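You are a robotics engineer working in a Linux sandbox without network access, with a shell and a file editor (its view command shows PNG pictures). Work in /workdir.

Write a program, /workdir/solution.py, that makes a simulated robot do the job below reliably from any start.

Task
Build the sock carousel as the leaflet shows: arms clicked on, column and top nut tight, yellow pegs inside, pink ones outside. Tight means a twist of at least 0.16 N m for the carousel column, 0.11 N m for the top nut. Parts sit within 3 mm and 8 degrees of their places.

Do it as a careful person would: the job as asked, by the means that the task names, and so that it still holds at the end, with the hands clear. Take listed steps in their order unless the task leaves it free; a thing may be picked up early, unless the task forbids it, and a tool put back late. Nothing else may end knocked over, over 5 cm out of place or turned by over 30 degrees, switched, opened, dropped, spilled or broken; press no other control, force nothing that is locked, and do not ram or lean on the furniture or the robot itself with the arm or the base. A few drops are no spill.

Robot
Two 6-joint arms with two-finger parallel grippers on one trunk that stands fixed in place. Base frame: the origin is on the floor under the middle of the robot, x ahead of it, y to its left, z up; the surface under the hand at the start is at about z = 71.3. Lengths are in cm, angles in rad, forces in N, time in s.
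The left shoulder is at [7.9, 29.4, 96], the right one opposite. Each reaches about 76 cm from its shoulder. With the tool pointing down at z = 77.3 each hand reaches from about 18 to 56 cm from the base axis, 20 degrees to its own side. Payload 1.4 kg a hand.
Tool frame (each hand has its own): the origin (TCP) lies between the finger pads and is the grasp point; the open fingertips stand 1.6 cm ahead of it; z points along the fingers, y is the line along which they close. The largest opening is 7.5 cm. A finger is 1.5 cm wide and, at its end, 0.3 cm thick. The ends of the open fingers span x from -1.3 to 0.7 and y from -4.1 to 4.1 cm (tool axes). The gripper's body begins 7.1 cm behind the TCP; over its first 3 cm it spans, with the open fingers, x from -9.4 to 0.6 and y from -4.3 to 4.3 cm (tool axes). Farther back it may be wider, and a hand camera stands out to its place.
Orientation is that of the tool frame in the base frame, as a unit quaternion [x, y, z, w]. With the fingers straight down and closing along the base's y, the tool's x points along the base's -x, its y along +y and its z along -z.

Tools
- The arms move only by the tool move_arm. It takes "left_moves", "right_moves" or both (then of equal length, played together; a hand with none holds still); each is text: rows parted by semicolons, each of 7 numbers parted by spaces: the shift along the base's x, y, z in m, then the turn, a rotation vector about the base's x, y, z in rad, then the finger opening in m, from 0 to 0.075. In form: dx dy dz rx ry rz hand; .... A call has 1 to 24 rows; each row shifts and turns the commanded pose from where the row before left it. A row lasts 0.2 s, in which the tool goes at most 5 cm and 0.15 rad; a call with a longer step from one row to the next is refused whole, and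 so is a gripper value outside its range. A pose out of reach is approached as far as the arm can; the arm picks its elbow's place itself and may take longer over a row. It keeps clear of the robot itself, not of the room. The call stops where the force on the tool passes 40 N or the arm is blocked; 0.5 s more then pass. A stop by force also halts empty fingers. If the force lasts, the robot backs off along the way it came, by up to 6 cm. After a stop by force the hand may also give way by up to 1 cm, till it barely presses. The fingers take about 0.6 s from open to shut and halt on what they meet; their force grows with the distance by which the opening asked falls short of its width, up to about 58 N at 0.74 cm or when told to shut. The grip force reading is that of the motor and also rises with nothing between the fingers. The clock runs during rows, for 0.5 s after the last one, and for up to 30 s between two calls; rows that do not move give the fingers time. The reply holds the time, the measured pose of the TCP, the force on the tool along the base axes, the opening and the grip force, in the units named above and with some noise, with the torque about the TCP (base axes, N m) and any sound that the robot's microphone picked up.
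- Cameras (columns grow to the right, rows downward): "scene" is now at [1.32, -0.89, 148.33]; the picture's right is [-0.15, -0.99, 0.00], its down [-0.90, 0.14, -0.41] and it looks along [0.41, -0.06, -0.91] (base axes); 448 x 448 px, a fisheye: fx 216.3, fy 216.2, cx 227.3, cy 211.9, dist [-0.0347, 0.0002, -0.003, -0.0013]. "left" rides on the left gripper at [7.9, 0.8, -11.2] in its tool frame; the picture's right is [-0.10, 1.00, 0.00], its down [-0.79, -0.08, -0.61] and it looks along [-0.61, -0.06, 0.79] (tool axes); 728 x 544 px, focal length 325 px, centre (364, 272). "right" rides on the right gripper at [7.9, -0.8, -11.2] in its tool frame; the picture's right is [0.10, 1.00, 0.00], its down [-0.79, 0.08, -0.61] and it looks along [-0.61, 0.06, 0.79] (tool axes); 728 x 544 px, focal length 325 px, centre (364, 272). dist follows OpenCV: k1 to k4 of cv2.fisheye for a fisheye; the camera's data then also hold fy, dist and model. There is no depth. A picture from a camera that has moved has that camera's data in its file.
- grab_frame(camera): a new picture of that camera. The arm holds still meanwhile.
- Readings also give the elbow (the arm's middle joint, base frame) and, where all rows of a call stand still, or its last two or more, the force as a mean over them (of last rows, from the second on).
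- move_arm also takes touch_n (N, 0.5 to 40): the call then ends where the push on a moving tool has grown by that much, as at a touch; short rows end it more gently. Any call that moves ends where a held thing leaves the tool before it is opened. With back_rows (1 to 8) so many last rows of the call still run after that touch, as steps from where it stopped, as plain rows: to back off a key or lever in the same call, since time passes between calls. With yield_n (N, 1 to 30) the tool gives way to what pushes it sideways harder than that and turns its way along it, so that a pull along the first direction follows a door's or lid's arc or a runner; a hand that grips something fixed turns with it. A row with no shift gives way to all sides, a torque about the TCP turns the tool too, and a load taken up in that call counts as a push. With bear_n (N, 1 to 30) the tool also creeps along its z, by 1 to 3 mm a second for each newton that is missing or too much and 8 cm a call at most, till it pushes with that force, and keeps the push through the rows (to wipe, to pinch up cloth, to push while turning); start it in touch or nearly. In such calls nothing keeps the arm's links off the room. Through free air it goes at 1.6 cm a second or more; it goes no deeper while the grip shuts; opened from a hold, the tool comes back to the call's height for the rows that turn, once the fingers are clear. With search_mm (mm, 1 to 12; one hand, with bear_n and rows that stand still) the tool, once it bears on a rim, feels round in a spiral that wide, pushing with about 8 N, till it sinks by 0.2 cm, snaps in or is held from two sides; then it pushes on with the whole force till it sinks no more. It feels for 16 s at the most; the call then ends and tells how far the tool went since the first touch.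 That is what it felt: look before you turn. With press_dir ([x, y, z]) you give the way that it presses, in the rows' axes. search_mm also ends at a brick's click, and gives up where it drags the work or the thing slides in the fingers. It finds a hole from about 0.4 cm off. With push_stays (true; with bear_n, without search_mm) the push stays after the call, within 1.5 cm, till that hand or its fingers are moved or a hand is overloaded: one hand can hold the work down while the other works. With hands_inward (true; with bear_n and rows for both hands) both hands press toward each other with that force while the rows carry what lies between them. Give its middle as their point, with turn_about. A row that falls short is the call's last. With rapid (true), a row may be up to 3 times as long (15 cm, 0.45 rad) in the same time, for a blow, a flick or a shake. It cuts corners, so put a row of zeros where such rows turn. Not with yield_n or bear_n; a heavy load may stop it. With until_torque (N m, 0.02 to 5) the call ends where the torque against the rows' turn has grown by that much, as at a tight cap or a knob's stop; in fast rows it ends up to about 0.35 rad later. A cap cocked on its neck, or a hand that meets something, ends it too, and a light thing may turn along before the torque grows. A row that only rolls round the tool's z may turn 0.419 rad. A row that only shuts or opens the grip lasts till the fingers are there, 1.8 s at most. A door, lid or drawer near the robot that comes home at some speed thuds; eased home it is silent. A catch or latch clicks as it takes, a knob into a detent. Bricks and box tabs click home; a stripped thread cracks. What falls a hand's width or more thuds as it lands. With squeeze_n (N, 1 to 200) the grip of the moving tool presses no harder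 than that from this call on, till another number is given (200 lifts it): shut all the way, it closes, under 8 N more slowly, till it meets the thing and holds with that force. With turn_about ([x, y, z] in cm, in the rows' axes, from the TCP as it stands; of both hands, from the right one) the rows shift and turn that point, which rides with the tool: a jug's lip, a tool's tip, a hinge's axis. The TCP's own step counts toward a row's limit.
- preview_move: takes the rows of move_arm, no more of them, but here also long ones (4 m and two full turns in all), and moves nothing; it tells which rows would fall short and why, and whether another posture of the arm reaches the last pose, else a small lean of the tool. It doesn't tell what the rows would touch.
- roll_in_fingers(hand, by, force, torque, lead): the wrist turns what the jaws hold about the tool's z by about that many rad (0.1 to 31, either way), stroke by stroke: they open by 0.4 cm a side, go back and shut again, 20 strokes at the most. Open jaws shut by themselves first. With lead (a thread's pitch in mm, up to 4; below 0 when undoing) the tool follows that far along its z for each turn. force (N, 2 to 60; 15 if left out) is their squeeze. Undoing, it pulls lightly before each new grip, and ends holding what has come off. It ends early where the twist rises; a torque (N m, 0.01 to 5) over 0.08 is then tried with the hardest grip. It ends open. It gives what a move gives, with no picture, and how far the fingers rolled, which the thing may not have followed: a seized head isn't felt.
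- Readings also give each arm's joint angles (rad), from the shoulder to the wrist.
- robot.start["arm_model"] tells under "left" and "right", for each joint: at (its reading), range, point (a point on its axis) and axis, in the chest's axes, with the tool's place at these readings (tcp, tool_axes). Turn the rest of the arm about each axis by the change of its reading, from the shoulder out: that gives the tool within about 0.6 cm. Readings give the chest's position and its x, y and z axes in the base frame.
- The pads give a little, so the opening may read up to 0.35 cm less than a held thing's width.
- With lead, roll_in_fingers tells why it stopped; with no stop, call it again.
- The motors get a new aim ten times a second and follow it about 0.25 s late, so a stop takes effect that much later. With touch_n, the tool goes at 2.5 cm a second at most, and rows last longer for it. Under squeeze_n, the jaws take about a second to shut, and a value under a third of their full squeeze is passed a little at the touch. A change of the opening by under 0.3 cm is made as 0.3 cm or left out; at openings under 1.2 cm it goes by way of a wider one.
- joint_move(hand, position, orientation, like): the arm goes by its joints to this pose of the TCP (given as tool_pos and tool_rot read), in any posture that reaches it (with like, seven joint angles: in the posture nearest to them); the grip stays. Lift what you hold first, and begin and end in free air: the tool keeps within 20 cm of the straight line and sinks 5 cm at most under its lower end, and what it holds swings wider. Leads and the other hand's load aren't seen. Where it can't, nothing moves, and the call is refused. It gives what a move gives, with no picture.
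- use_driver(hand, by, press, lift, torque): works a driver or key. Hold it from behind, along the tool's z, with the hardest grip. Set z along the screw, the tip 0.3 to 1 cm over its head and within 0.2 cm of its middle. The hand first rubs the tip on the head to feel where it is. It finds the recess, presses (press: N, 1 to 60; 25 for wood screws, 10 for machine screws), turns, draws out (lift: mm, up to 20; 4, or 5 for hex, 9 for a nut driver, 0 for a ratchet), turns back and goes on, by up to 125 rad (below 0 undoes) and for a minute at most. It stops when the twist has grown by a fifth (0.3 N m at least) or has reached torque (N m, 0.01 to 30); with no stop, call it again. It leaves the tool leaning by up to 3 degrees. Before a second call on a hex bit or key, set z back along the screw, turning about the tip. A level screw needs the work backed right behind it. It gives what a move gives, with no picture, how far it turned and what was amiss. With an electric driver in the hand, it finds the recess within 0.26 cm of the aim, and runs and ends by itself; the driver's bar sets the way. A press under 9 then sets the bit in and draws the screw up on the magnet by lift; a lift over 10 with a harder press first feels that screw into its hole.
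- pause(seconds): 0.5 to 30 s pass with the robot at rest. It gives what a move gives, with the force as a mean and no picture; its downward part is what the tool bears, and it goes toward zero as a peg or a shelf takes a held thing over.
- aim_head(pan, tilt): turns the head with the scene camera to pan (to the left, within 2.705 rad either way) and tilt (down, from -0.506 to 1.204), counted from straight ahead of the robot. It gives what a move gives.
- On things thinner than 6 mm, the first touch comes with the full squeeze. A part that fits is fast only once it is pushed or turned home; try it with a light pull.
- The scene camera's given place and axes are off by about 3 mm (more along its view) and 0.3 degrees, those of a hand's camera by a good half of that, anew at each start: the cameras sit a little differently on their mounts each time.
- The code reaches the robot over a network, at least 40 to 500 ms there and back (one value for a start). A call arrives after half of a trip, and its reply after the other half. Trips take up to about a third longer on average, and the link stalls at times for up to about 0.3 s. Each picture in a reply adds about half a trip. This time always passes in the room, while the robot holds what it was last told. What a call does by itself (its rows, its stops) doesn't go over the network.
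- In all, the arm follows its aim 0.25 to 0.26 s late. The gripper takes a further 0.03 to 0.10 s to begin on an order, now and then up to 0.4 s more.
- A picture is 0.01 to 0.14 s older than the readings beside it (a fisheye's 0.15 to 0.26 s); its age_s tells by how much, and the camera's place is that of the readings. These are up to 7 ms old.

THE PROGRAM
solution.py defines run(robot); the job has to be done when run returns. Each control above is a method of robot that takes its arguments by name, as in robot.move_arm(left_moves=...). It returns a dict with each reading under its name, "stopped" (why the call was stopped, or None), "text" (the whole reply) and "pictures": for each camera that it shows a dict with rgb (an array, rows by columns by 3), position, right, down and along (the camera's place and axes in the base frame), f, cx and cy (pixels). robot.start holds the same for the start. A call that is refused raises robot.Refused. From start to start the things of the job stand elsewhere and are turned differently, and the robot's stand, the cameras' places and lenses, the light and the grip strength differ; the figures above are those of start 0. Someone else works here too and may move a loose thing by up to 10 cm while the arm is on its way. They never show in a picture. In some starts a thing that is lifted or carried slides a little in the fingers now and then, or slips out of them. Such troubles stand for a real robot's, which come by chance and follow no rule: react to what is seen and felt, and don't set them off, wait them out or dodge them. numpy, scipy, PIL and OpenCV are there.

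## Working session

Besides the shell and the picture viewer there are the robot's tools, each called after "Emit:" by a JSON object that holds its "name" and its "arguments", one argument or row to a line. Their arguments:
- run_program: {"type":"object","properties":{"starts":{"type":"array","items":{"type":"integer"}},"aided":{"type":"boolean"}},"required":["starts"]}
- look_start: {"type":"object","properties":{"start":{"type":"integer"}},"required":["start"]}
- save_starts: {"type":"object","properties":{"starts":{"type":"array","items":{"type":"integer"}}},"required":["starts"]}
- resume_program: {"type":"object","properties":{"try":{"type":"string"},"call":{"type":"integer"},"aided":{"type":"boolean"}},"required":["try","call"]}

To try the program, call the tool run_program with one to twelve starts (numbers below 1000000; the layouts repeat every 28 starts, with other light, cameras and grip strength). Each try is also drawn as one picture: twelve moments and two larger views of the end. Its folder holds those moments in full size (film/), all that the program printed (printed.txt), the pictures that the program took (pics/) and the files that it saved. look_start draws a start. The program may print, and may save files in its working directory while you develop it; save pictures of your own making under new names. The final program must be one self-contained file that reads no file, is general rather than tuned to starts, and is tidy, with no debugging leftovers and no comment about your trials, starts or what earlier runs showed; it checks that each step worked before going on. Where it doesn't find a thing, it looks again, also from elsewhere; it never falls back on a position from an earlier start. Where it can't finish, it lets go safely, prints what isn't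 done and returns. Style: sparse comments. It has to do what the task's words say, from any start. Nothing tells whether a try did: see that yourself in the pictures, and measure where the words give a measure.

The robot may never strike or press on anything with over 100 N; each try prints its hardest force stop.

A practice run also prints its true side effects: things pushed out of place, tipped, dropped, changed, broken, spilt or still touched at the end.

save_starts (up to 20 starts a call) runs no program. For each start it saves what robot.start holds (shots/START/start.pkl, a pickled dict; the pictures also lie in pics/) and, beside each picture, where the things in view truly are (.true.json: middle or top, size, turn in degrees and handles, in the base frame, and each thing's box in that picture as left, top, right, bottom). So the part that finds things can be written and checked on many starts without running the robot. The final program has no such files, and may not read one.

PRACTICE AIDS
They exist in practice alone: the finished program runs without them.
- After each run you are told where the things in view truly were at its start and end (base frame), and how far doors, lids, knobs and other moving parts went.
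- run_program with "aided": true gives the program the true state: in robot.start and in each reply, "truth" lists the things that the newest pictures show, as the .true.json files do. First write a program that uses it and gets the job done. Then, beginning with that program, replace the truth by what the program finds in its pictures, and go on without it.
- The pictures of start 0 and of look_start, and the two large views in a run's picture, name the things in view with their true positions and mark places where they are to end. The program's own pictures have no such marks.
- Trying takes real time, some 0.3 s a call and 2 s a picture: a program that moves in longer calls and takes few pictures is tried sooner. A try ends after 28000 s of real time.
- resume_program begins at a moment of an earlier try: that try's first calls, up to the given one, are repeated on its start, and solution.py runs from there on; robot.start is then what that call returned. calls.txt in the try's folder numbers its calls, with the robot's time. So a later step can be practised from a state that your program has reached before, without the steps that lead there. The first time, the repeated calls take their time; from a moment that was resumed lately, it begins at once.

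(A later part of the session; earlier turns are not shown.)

```bash
cd /workdir && cat dev/ed.py && wc -l dev/src/*.py && cat /tmp/e.py
```

```text
def sub(f,a,b,n=1):
    f='/workdir/dev/src/'+f if '/' not in f else f
    s=open(f).read(); assert s.count(a)>=1,(f,a); assert n==0 or s.count(a)==n,(f,a,s.count(a)); open(f,'w').write(s.replace(a,b))
def between(f,a,b,new):
    f='/workdir/dev/src/'+f if '/' not in f else f
    s=open(f).read(); i=s.index(a); j=s.index(b,i) if b else len(s); open(f,'w').write(s[:i]+new+s[j:])
   106 dev/src/a_geom.py
   173 dev/src/b_shapes.py
   432 dev/src/c_vision.py
   317 dev/src/d_arm.py
   194 dev/src/e_space.py
   215 dev/src/f_hand.py
   323 dev/src/g_job.py
   739 dev/src/h_build.py
  2499 total
from ed import *
# vision: gamma
sub('c_vision','''        self.covers, self.view = [], None
''','''        self.covers, self.view, self.gamma = [], None, 2.7
''')
sub('c_vision','''            twin.rgb = np.dstack([self.rgb @ np.float32(TINTS[colour])] * 3)''','''            twin.rgb, twin.gamma = np.dstack([self.rgb @ np.float32(TINTS[colour])] * 3), 1''')
sub('c_vision','''    """Distance along each normal to the nearest strong edge, and its strength."""''','''    """Distance along each normal to the nearest strong edge, and its strength. Blur is even only in linear light."""''')
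sub('c_vision','''    rows = np.arange(len(best))
    a, b, c = (rise[rows, best + k] for k in (-1, 0, 1))
    return steps[best] + (0.25 * (a - c) / np.minimum(a - 2 * b + c, -1e-6)).clip(-0.5, 0.5), b * peak[rows, best]''','''    rows, linear = np.arange(len(best)), profile ** picture.gamma
    a, b, c = (length(linear[rows, best + k + 4] - linear[rows, best + k]) for k in (-1, 0, 1))
    return steps[best] + (0.25 * (a - c) / np.minimum(a - 2 * b + c, -1e-6)).clip(-0.8, 0.8), (rise * peak)[rows, best]''')
# map
sub('d_arm','''            depth = picture.depth(middle)
            merit = sighting.score * min(1, sighting.seen + 0.1) * min(1, 25 / depth) ** 0.5''','''            depth, sight = picture.depth(middle), unit(middle - picture.eye)
            merit = sighting.score * min(1, sighting.seen + 0.1) * min(1, 25 / depth, abs(sight[2]) / 0.45) ** 0.5''')
sub('d_arm','''self.agrees(part, frame, slack + 0.02 * depth)]''','''self.agrees(part, frame, slack + 0.02 * depth, sight)]''')
sub('d_arm','''    def agrees(part, frame, slack):
        kind = part.kind
        step = gap(kind.like(frame, part.frame), part.frame)
''','''    def agrees(part, frame, slack, sight=np.zeros(3)):
        kind = part.kind
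        step = gap(kind.like(frame, part.frame), part.frame)
        step[:3] -= 0.75 * (step[:3] @ sight) * sight
''')
# space
sub('e_space','spots[..., 0] < 16.3','spots[..., 0] < 17.5')
sub('e_space','2.64','2.85',4)
sub('e_space','''BALL = 4''','''SIGHT_LINES = np.linspace([(7.9, 0, -17), (7.9, 0, -13.6)], (1.5, 0, -2), 14).reshape(-1, 3)
BALL = 4''')
# hand
between('f_hand','''        stops = np.vstack([self.aim, aims])
        tools = self.read_tool(stops)''','''            tools = self.read_tool(batch)''','''        while len(aims):
            stops = np.vstack([self.aim, aims])
            tools = self.read_tool(stops)
            steps = gap(tools[1:], tools[:-1]) / (3 if options.get('rapid') else 1)
            counts = np.maximum(length(steps[:, :3]) / 4.5, length(steps[:, 3:]) / 0.14).astype(int) + 2
            aims = np.vstack([np.linspace(a, b, count)[1:] for a, b, count in zip(stops, stops[1:], counts)])
            batch, aims = np.vstack([self.aim, aims[:24]]), aims[24:]
''')
sub('f_hand','''        self.leads = np.array([-FRICTION, FRICTION])
''','''        self.leads = self.usual_leads = np.array([-FRICTION, FRICTION])
''')
between('f_hand','''        start = self.joints
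        way, moved''','''    def settle(''','''        start, goal = self.joints, goal.clip(self.low + FRICTION, self.high - FRICTION)
        aims = self.lead_along(np.vstack([self.paced(start, goal, 0.8), goal, goal]), least)
        rest = goal + (aims[-1] - goal).clip(*(self.leads + np.outer([0.4, -0.4], FRICTION)))
        if not self.send(np.vstack([aims, rest]).clip(self.low, self.high)):
            raise Trouble('the %s hand has met something' % self.name)
        if 'out of reach' not in self.reply['text']:
            leads = self.leads + 0.6 * (goal - self.joints).clip(-0.01, 0.01) * (np.outer([-1, 1], goal - start) > least)
            self.leads = leads.clip(np.outer([-2, 0], FRICTION) - 0.008, np.outer([0, 2], FRICTION) + 0.008)
            self.usual_leads = 0.88 * self.usual_leads + 0.12 * self.leads

''')
# job
between('g_job','''        points, heights = hand.points(opening or 0), self.heights()''','''        stops = next(filter''','''        hand.leads, heights, points = hand.usual_leads, self.heights(), hand.points()
        if opening is not None:
            points = hand_points(min(opening, WIDE))
            swept = np.vstack([hand_points(width) for width in np.linspace(hand.width, min(opening, WIDE), 6)])
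            for _ in range(3):
                if heights.clearance(carry(hand.here, swept)) < 0.6:
                    hand.slide(shifted(hand.here, 2.5 * Z))
''')
sub('f_hand','''    def points(self, opening=0.0):
        return hand_points(max(self.width, opening), self.load and self.load.points)''','''    def points(self):
        return hand_points(self.width, self.load and self.load.points)''')
sub('g_job','''        guess[leeway < 0.015] = np.inf
''','''        guess[leeway < 0.015] = np.inf
        if picking:
            guess += 2.5 * (heights.clearance(carry(tools, SIGHT_LINES)) == 0).reshape(guess.shape)
''')
sub('g_job','''        score[(room.ravel()''','''        score -= 0.5 * np.maximum(0, 28 - spots[:, 0])
        score[(room.ravel()''')
sub('g_job','''                k = np.argmin(costs + down)
                options.append(Move(fee + costs[k] + down[k],''','''                k = np.argmin(costs + 2 * down)
                options.append(Move(fee + costs[k] + 2 * down[k],''')
sub('g_job','DETOUR + 3 * (kind','DETOUR - 0.3 + 3 * (kind')
```

```bash
cd /workdir && cat dev/src/h_build.py | head -520
```

```text
# ---------------------------------------------------------------- the carousel

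HUB_SEAT, NUT_SEAT = FOOT_TOP + COLLAR_TOP, FOOT_TOP + SPINDLE_TOP
ARM_SLOTS = about(Z, yaws(4, 2 * PI)) @ pose([PIN_RADIUS - PIN_HOLE, 0, HUB_TOP])
SAG = 0.065


@dataclass
class Fitting:
    """slots: where the parts of a kind belong, on the foot or on the hub. lip: the part's point that leads in.
    entry: its way from the first touch to the seat. weights: how much each miss counts then. rest: where it is let go."""
    slots: np.ndarray
    lip: tuple
    entry: float
    weights: np.ndarray
    rest: float = 0.0

    @property
    def hover(self):
        return self.entry - self.rest + 1.8


def tolerating(*slack, on_pin=False):
    """A pin that is pushed sideways turns with the hub, so such a miss also counts as a turn."""
    weights = np.diag(1 / np.array(slack))
    weights[5, 1] = -on_pin * weights[5, 5] / PIN_RADIUS
    return weights


ROUND = tolerating(0.08, 0.08, 0.3, 0.04, 0.04, 1)
SQUARE = tolerating(0.07, 0.3, 0.15, 0.05, 0.05, 0.025, on_pin=True)
FITTINGS = {COLUMN: Fitting(pose([FOOT_TOP * Z]), (0, 0, 0), STUD_TOP - FOOT_TOP, ROUND, 0.4),
            HUB: Fitting(pose([HUB_SEAT * Z]), (0, 0, 0), COLUMN_TOP - COLLAR_TOP, ROUND),
            ARM: Fitting(ARM_SLOTS, (PIN_HOLE, 0, 0), PIN_TOP - HUB_TOP,
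                         tolerating(0.055, 0.07, 0.3, 0.04, 0.04, 0.045, on_pin=True)),
            NUT: Fitting(pose([NUT_SEAT * Z]), (0, 0, 0), COLUMN_TOP - SPINDLE_TOP, ROUND, 0.6),
            **{kind: Fitting(ARM_SLOTS @ pose([PEG_HOLES[colour], 0, ARM_TOP - PEG_NECK]), (0, 0, 0), PEG_NECK,
                             tolerating(0.15, 0.04, 0.3, 0.05, 0.06, 0.06)) for colour, kind in PEGS.items()}}
ON_HUB = (ARM, *PEGS.values())


def find_arm(picture, guess, hole):
    """Fits an arm of the carousel that may lie a good way from guess."""
    def best(frames, count):
        return sorted(frames, key=lambda frame: -agreement(picture, ARM.shape, frame, 3))[:count]
    trials = best([guess @ pose([hole, 0.16 * across, 0], 0.04 * turn * Z) @ pose(-hole * X)
                   for across, turn in product(range(-5, 6), range(-3, 4))], 3)
    trials = [best(trial @ pose(np.outer(np.linspace(-1, 1, 13), X)), 1)[0] for trial in trials]
    prior = stiffness([0.15] * 3 + [0.025] * 3)
    return max((fit([picture], ARM.shape, trial, prior, reaches=(4, 3, 2, 2)) for trial in trials + [guess]),
               key=lambda result: result.met)


class Carousel:
    """What has been built. filled lists kinds with their slots' numbers. The hub spins and rocks on its spindle, and
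    each arm keeps the skew with which it has clicked on."""

    def __init__(self, place):
        self.frame, self.filled, self.unchecked = pose([*place[:2], TABLE]), [], []
        self.spun, self.skews, self.lost = np.eye(4), np.zeros(4), False
        self.update()

    def update(self):
        self.stem, self.rotor = Shape().add(FOOT.shape, UPRIGHT), Shape().add(DISC, UPRIGHT).add(PINS, UPRIGHT)
        for kind, index in self.filled:
            if kind in (COLUMN, ARM, NUT):
                (self.rotor if kind is ARM else self.stem).add(kind.shape, self.seat(kind, index))

    def add(self, kind, index):
        self.filled.append((kind, index))
        self.unchecked.append((kind, index))
        self.update()

    def remove(self, kind, index):
        self.filled.remove((kind, index))
        self.skews[index] *= kind is not ARM
        self.update()

    def count(self, kind):
        return (kind is FOOT) + sum(other is kind for other, _ in self.filled)

    @property
    def hub(self):
        return self.frame @ pose(HUB_SEAT * Z) @ self.spun

    def seat(self, kind, index):
        pin = ARM_SLOTS[index] @ pose(PIN_HOLE * X)
        return pin @ about(Z, self.skews[index] * (kind in ON_HUB)) @ inverse(pin) @ FITTINGS[kind].slots[index]

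    def slot(self, kind, index):
        return (self.hub if kind in ON_HUB else self.frame) @ self.seat(kind, index)

    def pegs(self):
        return [(kind.shape, self.slot(kind, index)) for kind, index in self.filled if kind in PEGS.values()]

    def bodies(self):
        return [(self.stem, self.frame)] + [(self.rotor, self.hub)] * self.count(HUB) + self.pegs()

    def rockings(self):
        """The hub as it was, level, and sagging to its heavy side."""
        level = about(Z, heading(self.spun[:3, 0]))
        heavy = sum((ARM_SLOTS[index, :3, 0] for kind, index in self.filled if kind is ARM), np.zeros(3))
        sagging = level @ pose(1.6 * SAG * Z, SAG * np.cross(Z, unit(heavy)))
        return [self.spun, level] + [sagging] * bool(length(heavy) > 0.5) if self.count(ARM) else [level]

    def fit_stem(self, picture, frame):
        prior = stiffness([0.4, 0.4, 0.12, 0.006, 0.006, 0.01])
        others = [(shape, frame @ inverse(self.frame) @ place) for shape, place in self.bodies()[1:]]
        return fit([picture.covered(others, 0.15)], self.stem, frame, prior, reaches=(8, 6, 4, 3, 2, 2))

    def locate(self, picture, turn=0.0):
        """Finds the foot, and the hub, which may have spun by turn; gives the foot's pose as this picture has it."""
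        stem = self.fit_stem(picture, self.frame)
        if stem.met < 0.5 and stem.count > 40:
            stem = max(stem, self.fit_stem(picture, snap(picture, FOOT, self.frame, 3)), key=lambda result: result.met)
            if stem.met < 0.35:
                self.lost = True
                raise Trouble('the carousel is not where it was')
        elif stem.met < 0.5:
            stem.frame = self.frame
        LAST[:] = stem, None
        self.frame = pose([*stem.frame[:2, 3], TABLE])
        if not self.count(HUB):
            return stem.frame
        seat, scene = stem.frame @ pose(HUB_SEAT * Z), picture.covered([(self.stem, stem.frame)], -0.02)
        turns = np.arange(-int(turn / 0.025), int(turn / 0.025) + 1) * 0.025
        trials = [(agreement(scene, self.rotor, seat @ about(Z, angle) @ rocking, 3) - 0.05 * min(abs(angle), 0.5),
                   seat @ about(Z, angle) @ rocking) for rocking in self.rockings()[:3 if turn else 1] for angle in turns]
        scene = scene.covered([(shape, seat @ self.spun @ inverse(self.hub) @ frame) for shape, frame in self.pegs()]
                              * (turn < 0.3), 0.1)
        prior = stiffness([0.1, 0.1, 0.1, *[0.03 if self.count(ARM) else 0.003] * 2, 0.04 if turn else 0.012])
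        rotor = max((fit([scene], self.rotor, frame, prior, nudge(frame, np.r_[seat[:3, 3] - frame[:3, 3], 0, 0, 0]),
                         (4, 3, 2, 2)) for _, frame in sorted(trials, key=lambda trial: -trial[0])[:4]),
                    key=lambda result: result.met)
        self.spun = inverse(seat) @ rotor.frame
        LAST[1] = rotor
        return stem.frame

    def seen_slot(self, picture, foot, kind, index):
        """A slot's pose in a picture that has the foot there. A peg's is taken from its own arm."""
        drift = foot @ inverse(self.frame)
        if kind not in PEGS.values():
            return drift @ self.slot(kind, index)
        scene = picture.covered([(self.stem, foot)] + [(shape, drift @ frame) for shape, frame in self.pegs()], 0.1)
        arm = find_arm(scene, drift @ self.slot(ARM, index), PEG_HOLES[kind.colour])
        trace('   arm', arm.met, arm.count, gap(arm.frame, drift @ self.slot(ARM, index)))
        LAST[2:] = [arm]
        if arm.met < 0.4:
            raise Trouble('the arm for the %s is not to be made out' % kind.name)
        return arm.frame @ inverse(self.seat(ARM, index)) @ self.seat(kind, index)

    def sight(self, picture, kind, index, turn=0.0):
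        return self.seen_slot(picture, self.locate(picture, turn), kind, index)

    def inspect(self, picture, foot, kind, index):
        """How far above its seat a fitted part stands: inf if it is missing, nan if this picture cannot tell."""
        try:
            seat, lip = self.seen_slot(picture, foot, kind, index), FITTINGS[kind].lip
        except Trouble:
            return np.nan
        others = [(entry[0].shape, foot @ inverse(self.frame) @ self.slot(*entry)) for entry in self.filled if entry != (kind, index)]
        scene = picture.covered([(FOOT.shape, foot)] + others, -0.02).tinted(kind.colour)
        trials = shifted(seat, np.outer(np.arange(0, FITTINGS[kind].entry, 0.15), Z))
        start = max(trials, key=lambda frame: agreement(scene, kind.shape, frame, 3))
        result = fit([scene], kind.shape, start, stiffness([0.06, 0.06, 0.2, 0.02, 0.02, 0.02]), reaches=(4, 3, 2, 2))
        points = carry(result.frame, 0.8 * cloud(kind.shape, 0.4) + 0.2 * kind.shape.middle)
        shown = scene.shows(points)
        colour = picture.masks[kind.colour][picture.index(points[shown])].sum() / (shown.sum() + 1)
        height = point(result.frame - seat, lip)[2]
        trace('inspect', kind.name, index, height, 'met', result.met, result.count, 'colour', colour, shown.mean())
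        if shown.mean() < 0.2 or result.count < 20:
            return np.nan
        return height if result.met > 0.4 and colour > 0.3 else np.inf if colour < 0.3 else np.nan


LAST = []


# ---------------------------------------------------------------- building

def regard_load(hand, picture):
    """Finds how the part sits in the fingers; it can slide and swivel between the pads."""
    load, pads = hand.load, hand.here @ pose(0.7 * Z)
    shape, scene, last = load.kind.shape, picture.tinted(load.kind.colour), hand.here @ load.seat

    def fit_from(start, centre):
        arm = lever(pads[:3, 3] - centre[:3, 3])
        prior = arm.T @ stiffness([0.2, 0.06, 0.15, 0.02, 0.06, 0.02], pads[:3, :3]) @ arm
        return fit([scene], shape, start, prior, centre, (7, 5, 4, 3, 2, 2))
    result = fit_from(last, hand.here @ load.taken)
    if result.met < 0.7:
        slips = [pads @ pose([0.3 * x, 0, 0.3 * z], 0.1 * turn * Y) @ inverse(pads) @ last
                 for x, z, turn in product(range(-3, 4), repeat=3)]
        slips.sort(key=lambda frame: -agreement(scene, shape, frame, 4))
        other = max((fit_from(slip, slip) for slip in slips[:5]), key=lambda option: option.met)
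        if other.met > result.met + 0.1:
            result, load.taken = other, inverse(hand.here) @ other.frame
    load.seat = inverse(hand.here) @ result.frame
    trace('   held', result.met, result.count, load.seat[:3, 3])
    return result.met


# offsets along and across the line of sight, in tolerances
PECKS = [(0, 0), (0, 0), (0, 0), (0, 1.2), (0, -1.2), (1.7, 0), (-1.7, 0), (1.7, 1.2), (-1.7, -1.2), (1.7, -1.2), (-1.7, 1.2),
         (0, 2.4), (0, -2.4)]
SWEEP = 1.8


@dataclass
class Thread:
    """knob: the height at which the part is turned; twist: the reading at which it is tight, joint friction included."""
    knob: float
    strokes: int
    twist: float


THREADS = {COLUMN: Thread(7.5, 7, 0.42), NUT: Thread(2.2, 12, 0.36)}


def cheapest(moves):
    return min((move.cost for move in moves), default=np.inf)


class Builder(Workplace):
    def confirm(self, picture, part, guess, planned, slack):
        """The motion that takes the part from planned to where this picture has it, near guess."""
        kind, corners = part.kind, carry(part.frame, part.kind.shape.corners)
        others = [(other.kind.shape, guess @ inverse(kind.like(part.frame, guess)) @ other.frame)
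                  for other in self.map.parts if other is not part and length(other.middle - part.middle) < 15
                  and other.kind.shape.hides(carry(inverse(other.frame), corners), point(inverse(other.frame), picture.eye)).any()]
        scene = picture.covered(others, 0.05)
        sighting = judge(scene, kind, guess, 0, 0.2)
        if sighting.fit.met < 0.65:
            sighting = max(sighting, judge(scene, kind, snap(scene, kind, guess, 1.5), 0, 0.2), key=lambda one: one.fit.met)
        inside = coverage(scene, kind, sighting.fit.frame)[1]
        frame = shifted(sighting.frame, point(sighting.fit.frame - sighting.frame, kind.shape.middle))
        trace('confirm', kind.name, sighting.fit.met, sighting.fit.count, inside, gap(frame, planned), gap(frame, sighting.frame)[:3])
        if part not in self.map.parts or sighting.fit.met < 0.45 or sighting.fit.met + inside < 1.05:
            part.merit *= 0.8
        elif self.map.agrees(replace(part, frame=frame), planned, slack):
            return kind.like(frame, planned) @ inverse(planned)
        else:
            self.map.put(kind, shifted(sighting.frame, (part.rest - sighting.frame)[2, 3] * Z), 0.6, part)
        raise Trouble('the %s is not where it was' % kind.name)

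    def approach(self, move, way, opening):
        """Comes to within way of a grip and looks at the part again; gives the motion that mends the plan."""
        hand, part, planned = move.hand, move.part, move.part.frame
        self.travel(hand, hand.joints_for(shifted(move.source @ move.grip.frames[0], way)), opening)
        picture = self.scan(hand)
        picture.camera, guess = hand.here @ hand.lens(), part.frame
        for seen, relative, _ in picture.view.notes:
            if seen is part:
                guess = shifted(guess, point(picture.camera @ relative - guess, part.kind.shape.middle))
        return self.confirm(picture, part, guess, planned, 1.3)

    def pick(self, move):
        hand, part, grip, width = move.hand, move.part, move.grip.frames[0], move.grip.widths[0]
        planned, tool = part.frame, move.source @ grip
        motion = self.approach(move, -6 * tool[:3, 2], width + 1.9)
        hand.settle(motion @ tool @ pose(-2.4 * Z), 0.3, 3)
        tool = self.confirm(hand.look(), part, motion @ planned, motion @ planned, 0.5) @ motion @ tool
        if not hand.slide(tool, 0.8):
            raise Trouble('something is in the way of the %s' % part.kind.name)
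        hand.settle(tool, 0.3, 3)
        trace('pick miss', gap(tool, hand.here))
        hand.stay(1, 0, squeeze_n=200)
        self.map.parts.remove(part)
        step = gap(inverse(hand.here) @ tool, UPRIGHT) * [1, 0, 1, 0, 1, 0]
        seat = pose(step[:3], step[3:]) @ inverse(grip)
        hand.load = Load(part.kind, seat, seat, width, move)
        hand.check_load()
        hand.slide(shifted(hand.here, 4 * Z))
        hand.check_load()

    def drag(self, move):
        hand, part = move.hand, move.part
        tool = self.approach(move, 4 * Z, 0.0) @ move.source @ move.grip.frames[0]
        hand.settle(shifted(tool, 1.3 * Z), 0.25, 3)
        hand.slide(tool, 0.4, push=2)
        start = hand.here
        trace('drag from', gap(start, tool), hand.force, near(hand.robot, part.kind.name, part.middle, 8))
        hand.slide(shifted(tool, move.way / move.share), 0.6, push=2.5)
        self.map.put(part.kind, shifted(part.frame, move.share * (hand.here - start)[:3, 3] * (X + Y)), 0.55, part)
        trace('drag to', gap(hand.here, tool), hand.force, move.way)
        hand.slide(shifted(hand.here, 4 * Z), 0.8)
        self.scan(hand)
        trace('dragged', near(hand.robot, part.kind.name, part.middle, 8))

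    def let_go(self, hand, way):
        hand.stay(2, hand.load.width + 1.2)
        hand.load = None
        hand.slide(shifted(hand.here, 1.5 * unit(way)), 0.8)
        hand.slide(shifted(hand.here, way - 1.5 * unit(way)))

    def set_down(self, hand, target):
        kind = hand.load.kind
        self.travel(hand, hand.joints_for(shifted(target, 3 * Z) @ inverse(hand.load.seat)))
        hand.check_load()
        regard_load(hand, hand.look())
        tool = target @ inverse(hand.load.seat)
        hand.settle(shifted(tool, 0.7 * Z), 0.15, 3)
        hand.slide(shifted(tool, -0.15 * Z), 0.4)
        frame = shifted(target, ((hand.here @ hand.load.seat)[:3, 3] - target[:3, 3]) * (X + Y))
        self.map.put(kind, frame, 0.7)
        self.let_go(hand, -6 * hand.here[:3, 2] if hand.here[2, 2] > -0.54 else 5 * Z)
        self.scan(hand)

    def aim_load(self, hand, index, turn, free=True):
        """Looks at the carousel, and at the load while that hangs free; gives the pose of the load's slot."""
        hand.check_load()
        picture, kind = hand.look(), hand.load.kind
        if free and regard_load(hand, picture) < 0.5:
            raise Trouble('the %s is not held as it should be' % kind.name)
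        held = hand.here @ hand.load.seat
        picture.cover(kind.shape, held, 0.1)
        slot = kind.like(self.carousel.sight(picture, kind, index, turn), held)
        debug(hand, picture, held, slot)
        return slot

    def line_up(self, hand, index, offset):
        """Brings the load's lip to just above the rim of its slot, offset from where that is seen; gives this rim."""
        fitting = FITTINGS[hand.load.kind]
        for look in range(4):
            rim = shifted(self.aim_load(hand, index, 0.2 * (look == 0)), fitting.entry * Z + offset) @ pose(fitting.lip)
            tip = hand.load.seat @ pose(fitting.lip)
            aim = tip, rim, 0.45, fitting.weights
            miss = length(hand.miss(*aim)[0])
            trace('   miss', hand.miss(*aim)[0])
            if look and miss < 0.8 + 0.25 * look:
                break
            if miss > 4:
                hand.settle(shifted(rim, 0.55 * Z) @ inverse(tip), 0.3, 2)
            hand.trim(*aim)
        return rim

    def enter(self, hand, index):
        """Dips the load past the rim of its slot. Where it lands on the rim, that shows how far off the seen distance is."""
        load, fitting = hand.load, FITTINGS[hand.load.kind]
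        error, steps = np.zeros(3), np.zeros((2, 3))
        for peck in PECKS:
            rim, tip = self.line_up(hand, index, error + peck @ steps), load.seat @ pose(fitting.lip)
            hand.dip(tip, (hand.here @ tip - rim)[2, 3] + 0.85)
            trace('dip', (rim - hand.here @ tip)[2, 3], hand.force, near(hand.robot, load.kind.name.split()[-1], rim[:3, 3], 5))
            slot = self.aim_load(hand, index, 0.1, False)
            sunk = (slot @ pose(fitting.lip) - hand.here @ tip)[2, 3] + fitting.entry
            trace('sunk', sunk, error)
            if min(sunk + error[2], (rim - hand.here @ tip)[2, 3]) > 0.3:
                return shifted(slot, error)
            sight = unit((rim - hand.here @ hand.lens())[:3, 3])
            error = -sight * np.clip(sunk, -0.4, 0.4) * sight[2] / (sight[2] ** 2 + 0.05)
            steps = unit(np.array([sight * (X + Y), np.cross(Z, sight)]))
            steps /= length(steps @ rim[:3, :2] @ fitting.weights[:2, :2])[:, None]
            hand.slide(shifted(hand.here, 0.8 * Z), 0.5)
        raise Trouble('the %s does not go in' % load.kind.name)

    def square(self, hand, index, slot):
        """Turns an arm on its pin until it points straight out, since it stays as it clicks on."""
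        lip = pose(FITTINGS[ARM].lip)
        tip = hand.load.seat @ lip
        for _ in range(4):
            aim = tip, nudge(hand.here @ tip, gap(slot @ lip, hand.here @ tip) * [0, 0, 0, 1, 1, 1]), 0, SQUARE
            trace('square', hand.miss(*aim)[0], hand.force)
            if abs(hand.miss(*aim)[0][5]) < 1:
                break
            hand.trim(*aim, tries=2)
            slot = self.aim_load(hand, index, 0.1, False)
        return slot

    @staticmethod
    def click(hand, tool):
        """Presses harder and harder until the snap is heard."""
        joints = np.tile(hand.joints_for(tool), (2, 1))
        for push in (6, 12, 17, 22, 27, 32):
            if 'snap' in hand.heard or not hand.follow(joints, push):
                break
            trace('push', push, hand.force, hand.heard)
        hand.relax()
        return 'snap' in hand.heard

    def press(self, hand, tool):
        """Pushes a peg down through its tight hole, little harder than it needs and slanting toward the foot."""
        way, push = 0.02 * (self.carousel.frame - tool)[:3, 3] * (X + Y) - Z, 6
        for _ in range(16):
            before = (hand.here - tool)[2, 3]
            hand.slide(shifted(tool, max(before - 1, -1) * Z), 0.5, push=push, way=way)
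            after = (hand.here - tool)[2, 3]
            trace('press', push, after, hand.force, near(hand.robot, 'peg', tool[:3, 3], 2), tr(hand.robot, 'column'))
            if before - after < 0.25:
                if after < 0.05 * (push - 6) or push > 16:
                    break
                push += 3
        hand.relax()
        return after

    def mount(self, move):
        hand, kind, index = move.hand, move.part.kind, move.index
        fitting, carousel = FITTINGS[kind], self.carousel
        self.travel(hand, hand.joints_for(shifted(move.target, fitting.hover * Z) @ inverse(hand.load.seat)))
        hand.heard = ''
        slot = self.enter(hand, index)
        tool = shifted(slot, fitting.rest * Z) @ inverse(hand.load.seat)
        if kind is ARM:
            left = (self.square(hand, index, slot) - hand.here @ hand.load.seat) @ [*fitting.lip, 1]
            if not self.click(hand, shifted(hand.here, left[2] * Z)):
                raise Trouble('the arm does not click')
            carousel.skews[index] = -gap(self.aim_load(hand, index, 0.1, False), hand.here @ hand.load.seat)[5]
            trace('skew', carousel.skews * 57.3)
        elif kind not in PEGS.values():
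            hand.slide(tool, 0.6, push=2)
        elif self.press(hand, tool) > fitting.entry - 1.5:
            raise Trouble('the %s has stuck' % kind.name)
        trace('seated', gap(hand.here, tool), hand.force, near(hand.robot, kind.name.split()[-1], slot[:3, 3], 3))
        self.let_go(hand, 4.5 * Z)
        carousel.add(kind, index)
        self.check(hand, PI / 4 if kind is HUB else 0.4)

    def check(self, hand=None, turn=0.4):
        """Makes sure that the unchecked parts sit home, looking again from elsewhere where a picture leaves doubt."""
        carousel = self.carousel
        heights = {entry: [] for entry in carousel.unchecked}
        for look in range(6):
            if look or not hand:
                hand = self.face_carousel(carousel.unchecked)
            picture = hand.look()
            foot = carousel.locate(picture, turn)
            debug(hand, picture)
            for kind, index in list(carousel.unchecked):
                limit = 0.2 + (FITTINGS[kind].rest + 0.3) * (kind in THREADS and kind not in self.tight)
                height, seen = carousel.inspect(picture, foot, kind, index), heights[kind, index]
                seen += [height] * (not np.isnan(height))
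                if height < limit:
                    carousel.unchecked.remove((kind, index))
                elif len(seen) > 1 and min(seen[-2:]) == np.inf:
                    carousel.unchecked.remove((kind, index))
                    carousel.remove(kind, index)
                    self.tight.discard(kind)
                    raise Trouble('the %s has not stayed in its place' % kind.name)
                elif len(seen) > 1 and max(seen[-2:]) < np.inf:
                    self.push_home(kind, index, seen[-1])
                    seen.clear()
                    break
            if not carousel.unchecked:
                return
        print('Not seen to sit home:', ', '.join(kind.name for kind, _ in carousel.unchecked))
        carousel.unchecked = []

    def face_carousel(self, entries):
        """Takes a hand to where its camera sees these parts from the side."""
        spots = np.array([point(self.carousel.slot(kind, index), kind.shape.middle + Z) for kind, index in entries])
        options = []
        for hand in self.hands:
            joints, shows = self.viewpoints(hand, spots, np.ones(len(spots)), 300)
            sights = spots.mean(0) - hand.camera(joints, 0.0, hand.errors)[:, :3, 3]
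            scores = shows.sum(1) - 0.1 * length(sights) - 2 * np.abs(unit(sights)[:, 2] + 0.65)
            options += [(score, hand, stop) for score, stop in zip(scores, joints)]
        _, hand, joints = max(options, key=lambda option: option[0] + 0.7 * self.random.random())
        self.travel(hand, joints)
        return hand

    def push_home(self, kind, index, height):
        """Presses a part that stands proud with the shut fingertips."""
        if kind in THREADS:
            self.tight.discard(kind)
            return
        top = pose({HUB: (1.0, 0, HUB_TOP), ARM: (PIN_HOLE + 1.2, 0, ARM_TOP)}.get(kind, (0, 0, PEG_TOP)))
        spots = shifted(self.carousel.slot(kind, index) @ top, (height + 1.2) * Z) @ about(Z, yaws(24, 2 * PI))
        heights, options = self.heights(), []
        for hand in self.hands:
            costs, frames = self.access(hand, spots, TOUCHES, heights, False)
            options += zip(costs + 4 * TOUCHES.costs, [hand] * len(costs), frames @ TOUCHES.frames)
        cost, hand, tool = min(options, key=lambda option: option[0])
        if not np.isfinite(cost):
            raise Trouble('no hand can press the %s home' % kind.name)
        self.travel(hand, hand.joints_for(shifted(tool, 3 * Z)), 0.0)
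        tool = shifted(tool, (self.aim_at(hand, kind, index, 0.2) @ top - spots[0])[:3, 3])
        hand.settle(shifted(tool, (height + 0.8) * Z), 0.15, 3)
        hand.heard = ''
        (self.click if kind is ARM else self.press)(hand, tool)
        hand.slide(shifted(hand.here, 4 * Z))

    def screw(self, kind):
        """Turns the part down stroke by stroke, and tightens it once it stops."""
        carousel, thread, opening = self.carousel, THREADS[kind], GRIPS[kind].widths[0] + 2.8
        hand = min(self.hands, key=lambda other: length(other.shoulder[:3, 3] - carousel.frame[:3, 3]))
        knob = FITTINGS[kind].slots[0] @ pose(thread.knob * Z)
        facing = heading(carousel.frame[:3, 3] - hand.shoulder[:3, 3])

        def come_over():
            self.travel(hand, hand.joints_for(tool_pose(point(carousel.frame @ knob, 5 * Z), facing, 0, -SWEEP)), opening)
            picture = hand.look()
            tool = tool_pose((carousel.locate(picture, PI / 4) @ knob)[:3, 3], facing)
            debug(hand, picture)
            hand.settle(shifted(tool, 2.5 * Z) @ about(Z, -SWEEP), 0.2, 2)
            return tool
        tool = come_over()
        for count in range(thread.strokes + 10):
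            level = shifted(tool, (0.1 + FITTINGS[kind].rest * max(0, 1 - count / thread.strokes)) * Z)
            if self.stroke(hand, level, opening, kind):
                continue
            hand.slide(shifted(hand.here, 4 * Z))
            tool = come_over()
            if self.tighten(hand, tool, opening, thread.twist):
                self.tight.add(kind)
                hand.slide(shifted(hand.here, 5 * Z))
                return
        raise Trouble('the %s does not get tight' % kind.name)

    @staticmethod
    def stroke(hand, tool, opening, kind):
        """Half a turn with a light grip; tells whether the part ran freely."""
        hand.slide(tool @ about(Z, -SWEEP))
        hand.stay(1, 0, squeeze_n=22)
        if hand.width < opening - 3.5:
            hand.stay(1, opening)
            raise Trouble('there is nothing to turn')
        rolls = np.linspace(-SWEEP, SWEEP, 15)[1:]
        free = hand.follow(hand.joints_for(tool @ about(Z, rolls)), 2, rapid=True, until_torque=0.11) and hand.torque[2] < 0.2
```

```bash
cd /workdir && sed -n 520,760p dev/src/h_build.py
```

```text
        free = hand.follow(hand.joints_for(tool @ about(Z, rolls)), 2, rapid=True, until_torque=0.11) and hand.torque[2] < 0.2
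        trace('stroke', free, hand.joints[5], hand.torque, hand.force, hand.width, (hand.here - tool)[:3, 3], (hand.reply['stopped'] or '')[:70],
              tr(hand.robot, kind.name.split()[-1])[-1:])
        hand.stay(1, opening)
        if free:
            hand.follow(hand.joints_for(tool @ about(Z, rolls[::-1] - 0.25)), rapid=True)
        return free

    @staticmethod
    def tighten(hand, tool, opening, twist):
        """Winds the wrist up little by little with a firm grip, leaning on the part; tells whether it bore the twist."""
        start = tool @ about(Z, -SWEEP)
        hand.slide(start)
        hand.settle(start, 0.2, 2)
        hand.stay(1, 0, squeeze_n=200)
        start, tight = hand.here, False
        for roll in np.arange(0, 0.5, 0.015):
            hand.follow(hand.joints_for(start @ about(Z, [roll, roll])), 8)
            trace('tighten', roll, hand.joints[5], hand.torque, hand.force, tr(hand.robot, 'column', 'nut', 'foot'), hand.heard)
            tight = hand.torque[2] > twist
            if tight or roll > 0.15 and hand.torque[2] < 0.17:
                break
        hand.follow(np.tile(hand.joints, (2, 1)) - 0.01 * np.eye(6)[5])
        hand.stay(2, opening)
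        return tight

    def add(self, kind):
        if not self.search(kind, 1, 12):
            raise Trouble('the %s is not to be seen' % kind.name)
        move = (not self.carousel.count(ARM) and self.rescue()) or self.choose(kind)
        for again in (True, True, False):
            if move.spin:
                trace('spin', move.spin)
                self.turn_hub(move.spin)
                move = self.choose(kind, again)
        self.carry_out(move)

    def carry_out(self, move):
        trace('move', move.part.kind.name, move.cost, move.hand.name, move.grip.leans, move.grip.costs, move.grip.widths, move.index, move.part.middle)
        if not move.grip.widths[0]:
            return self.drag(move)
        self.pick(move)
        if move.index is None:
            self.set_down(move.hand, move.target)
        else:
            self.mount(move)

    def put_back(self, hand):
        """Sets the load down where it came from, or else on a free spot."""
        load, heights = hand.load, self.heights()
        source = load.move.source
        for frame in [source, *self.stages(load.kind, source, heights)]:
            cost, target = self.access(hand, variants(load.kind, frame), load.move.grip, heights, False)
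            if np.isfinite(cost[0]) and heights.clearance(carry(frame, cloud(load.kind.shape, 0.8)) + 0.2 * Z) >= 0.3:
                return self.set_down(hand, target[0])
        raise Trouble('no room to put the %s down' % load.kind.name)

    def recover(self):
        """Empties the hands, lifts them clear and takes stock."""
        for hand in self.hands:
            kind, low = hand.load and hand.load.kind, self.heights().clearance(carry(hand.here, hand.points())) < 2
            if kind and not hand.holds():
                hand.stay(2, max(hand.width, hand.load.width) + 1.2)
                hand.load = None
            if low:
                hand.slide(shifted(hand.here, 4 * Z), 0.8)
            if hand.load:
                self.put_back(hand)
            elif kind:
                self.scan(hand)
                self.search(kind, self.loose(kind), 5)
        if self.carousel and self.carousel.lost:
            self.park(self.hands)
            self.carousel.frame = snap(self.overview(), FOOT, self.carousel.frame, 13)
            self.carousel.lost = False

    def attempt(self, step, *arguments):
        """Tries a step until it goes through."""
        for self.doubt in range(8):
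            try:
                if self.doubt:
                    self.recover()
                return step(*arguments)
            except (Trouble, self.robot.Refused) as trouble:
                print('Trying again:', trouble)
                trace('TROUBLE', trouble)
        raise Trouble('too many setbacks')

    def look_round(self):
        self.take_in(self.overview(), 0.3)
        for hand in self.hands:
            self.survey(hand, 8)
        for kind in KINDS[:-1]:
            self.search(kind, kind.count, 4)
        if not self.map.sure(FOOT):
            raise Trouble('the foot is not to be seen')
        foot = self.map.sure(FOOT)[0]
        self.map.parts.remove(foot)
        self.carousel = Carousel(foot.middle)

    def next_step(self):
        """Does the next thing that the leaflet asks for; tells whether all is built and checked."""
        if not self.carousel:
            return self.look_round()
        if self.carousel.unchecked:
            return self.check()
        for kind in FITTINGS:
            if self.loose(kind):
                return self.add(kind)
            if kind in THREADS and kind not in self.tight:
                return self.screw(kind)
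        self.carousel.unchecked = list(self.carousel.filled)
        self.check()
        return len(self.tight) == len(THREADS)

    def build(self):
        for _ in range(70):
            if self.attempt(self.next_step):
                return self.park(self.hands)
            checkpoint(self)
        raise Trouble('it takes too many steps')

    def give_up(self):
        """Puts down what is held, draws the hands back and tells what is left to do."""
        for step in (self.recover, lambda: self.park(self.hands)):
            try:
                step()
            except (Trouble, self.robot.Refused):
                pass
        left = ['%s (%d)' % (kind.name, self.loose(kind)) for kind in FITTINGS if self.loose(kind)]
        left += ['tightening the ' + kind.name for kind in THREADS if kind not in self.tight]
        return ', '.join(left) or 'the last check'

    def endings(self, kind, spins):
        """For each hand and grip, the best way to hold a part at a free slot, with the hub spun by one of spins."""
        carousel, grips, best = self.carousel, GRIPS[kind], {}
        free = [index for index in range(kind.count) if (kind, index) not in carousel.filled]
        spun = carousel.spun
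        for angle in spins:
            carousel.spun = about(Z, angle) @ spun
            heights = self.heights()
            goals = np.array([variants(kind, shifted(carousel.slot(kind, index), FITTINGS[kind].rest * Z)) for index in free])
            for hand in self.hands:
                costs, targets = self.access(hand, goals.reshape(-1, 4, 4), grips, heights, False, max(4, FITTINGS[kind].hover + 0.4))
                costs += grips.costs + (SPIN + 0.2 * abs(angle)) * bool(angle) + self.doubt * self.random.random(len(costs))
                for k in np.flatnonzero(np.isfinite(costs)):
                    index = free[length(goals[:, 0, :3, 3] - targets[k][:3, 3]).argmin()]
                    if (hand, k) not in best or costs[k] < best[hand, k].cost:
                        best[hand, k] = Move(costs[k], None, hand, grips[[k]], None, targets[k], index, angle)
        carousel.spun = spun
        return list(best.values())

    def choose(self, kind, may_spin=True):
        """The next move toward fitting a part of this kind: straight, else by a new grip, else by clearing room."""
        may_spin = may_spin and kind in ON_HUB and self.carousel.count(ARM)
        ends = self.endings(kind, wrap(yaws(12, 2 * PI)) if may_spin else [0.0])
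        if not ends:
            raise Trouble('no hand can put the %s in its place' % kind.name)
        parts = {part: self.heights(part) for part in self.map.sure(kind)[:self.loose(kind)]}
        moves = [move for part, heights in parts.items() for move in self.direct(part, ends, heights)]
        if cheapest(moves) > DETOUR + 2.5 + self.doubt:
            for part, heights in parts.items():
                def onward(frame):
                    moved = replace(part, frame=frame)
                    costs = [cheapest(self.direct(moved, ends, heights)), FAR + self.remoteness(moved.middle)]
                    if kind in PEGS.values() and not moved.upright:
                        costs += [12 + self.pick_costs(hand, moved, RAISING, heights)[0].min() for hand in self.hands]
                    return min(costs)
                moves += self.detours(part, onward)
                if cheapest(moves) > 9:
                    moves += self.shifts(part, onward)
        for part in parts:
            if cheapest(moves) >= FAR:
                moves += self.clearings(part)
        if not moves:
            raise Trouble('no hand can take hold of the %s' % kind.name)
        return min(moves, key=lambda move: move.cost)

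    def rescue(self):
        """A move for a part that the finished carousel would shut in, if there is one."""
        for part in self.map.parts:
            if part.kind in (NUT, *ON_HUB) and length(part.middle - self.carousel.frame[:3, 3]) < 24:
                outlook = self.outlook(part)
                moves = self.detours(part, outlook) if outlook(part.frame) > 4 else []
                if cheapest(moves) < FAR:
                    return min(moves, key=lambda move: move.cost)
        return None

    def turn_hub(self, angle):
        """Leads an arm round between the open fingers, by as much of angle as a hand can."""
        carousel, heights, options = self.carousel, self.heights(), []
        surroundings = Heights(self.ground)
        turns = carousel.frame @ about(Z, np.linspace(0, angle, 13)) @ inverse(carousel.frame)
        for hand, (kind, index) in product(self.hands, carousel.filled):
            if kind is ARM:
                frame = carousel.slot(ARM, index)
                for cost, grip in zip(self.access(hand, frame[None], STRADDLES, heights, False)[0] + STRADDLES.costs, STRADDLES.frames):
                    joints = hand.joints_for(shifted(turns[:, None] @ frame @ grip, np.outer([0, 4], Z)))
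                    steps = np.cumprod(surroundings.arm_clearance(hand, joints, hand_points(3.5)).min(1) >= 1).sum()
                    options.append((cost - 0.5 * steps, steps, hand, index, grip))
        cost, steps, hand, index, grip = min(options, key=lambda option: option[0])
        if not np.isfinite(cost) or steps < 3:
            raise Trouble('no hand can turn the hub')
        self.travel(hand, hand.joints_for(shifted(carousel.slot(ARM, index) @ grip, 4 * Z)), 3.5)
        tool = self.aim_at(hand, ARM, index, 0.2) @ grip
        hand.settle(shifted(tool, 2.5 * Z), 0.3, 2)
        hand.slide(tool)
        angle *= (steps - 1) / 12
        arc = carousel.frame @ about(Z, np.linspace(0, angle, int(abs(angle) / 0.1) + 2)) @ inverse(carousel.frame) @ tool
        joints = hand.joints_for(arc)
        hand.follow(joints[np.cumprod(hand.leeway(joints) > -0.02) > 0])
        carousel.spun = about(Z, angle) @ carousel.spun
        hand.slide(shifted(hand.here, 4 * Z))
        self.aim_at(hand, ARM, index, 0.4)

    def aim_at(self, hand, kind, index, turn):
        picture = hand.look()
        slot = self.carousel.sight(picture, kind, index, turn)
        debug(hand, picture)
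        return slot
```

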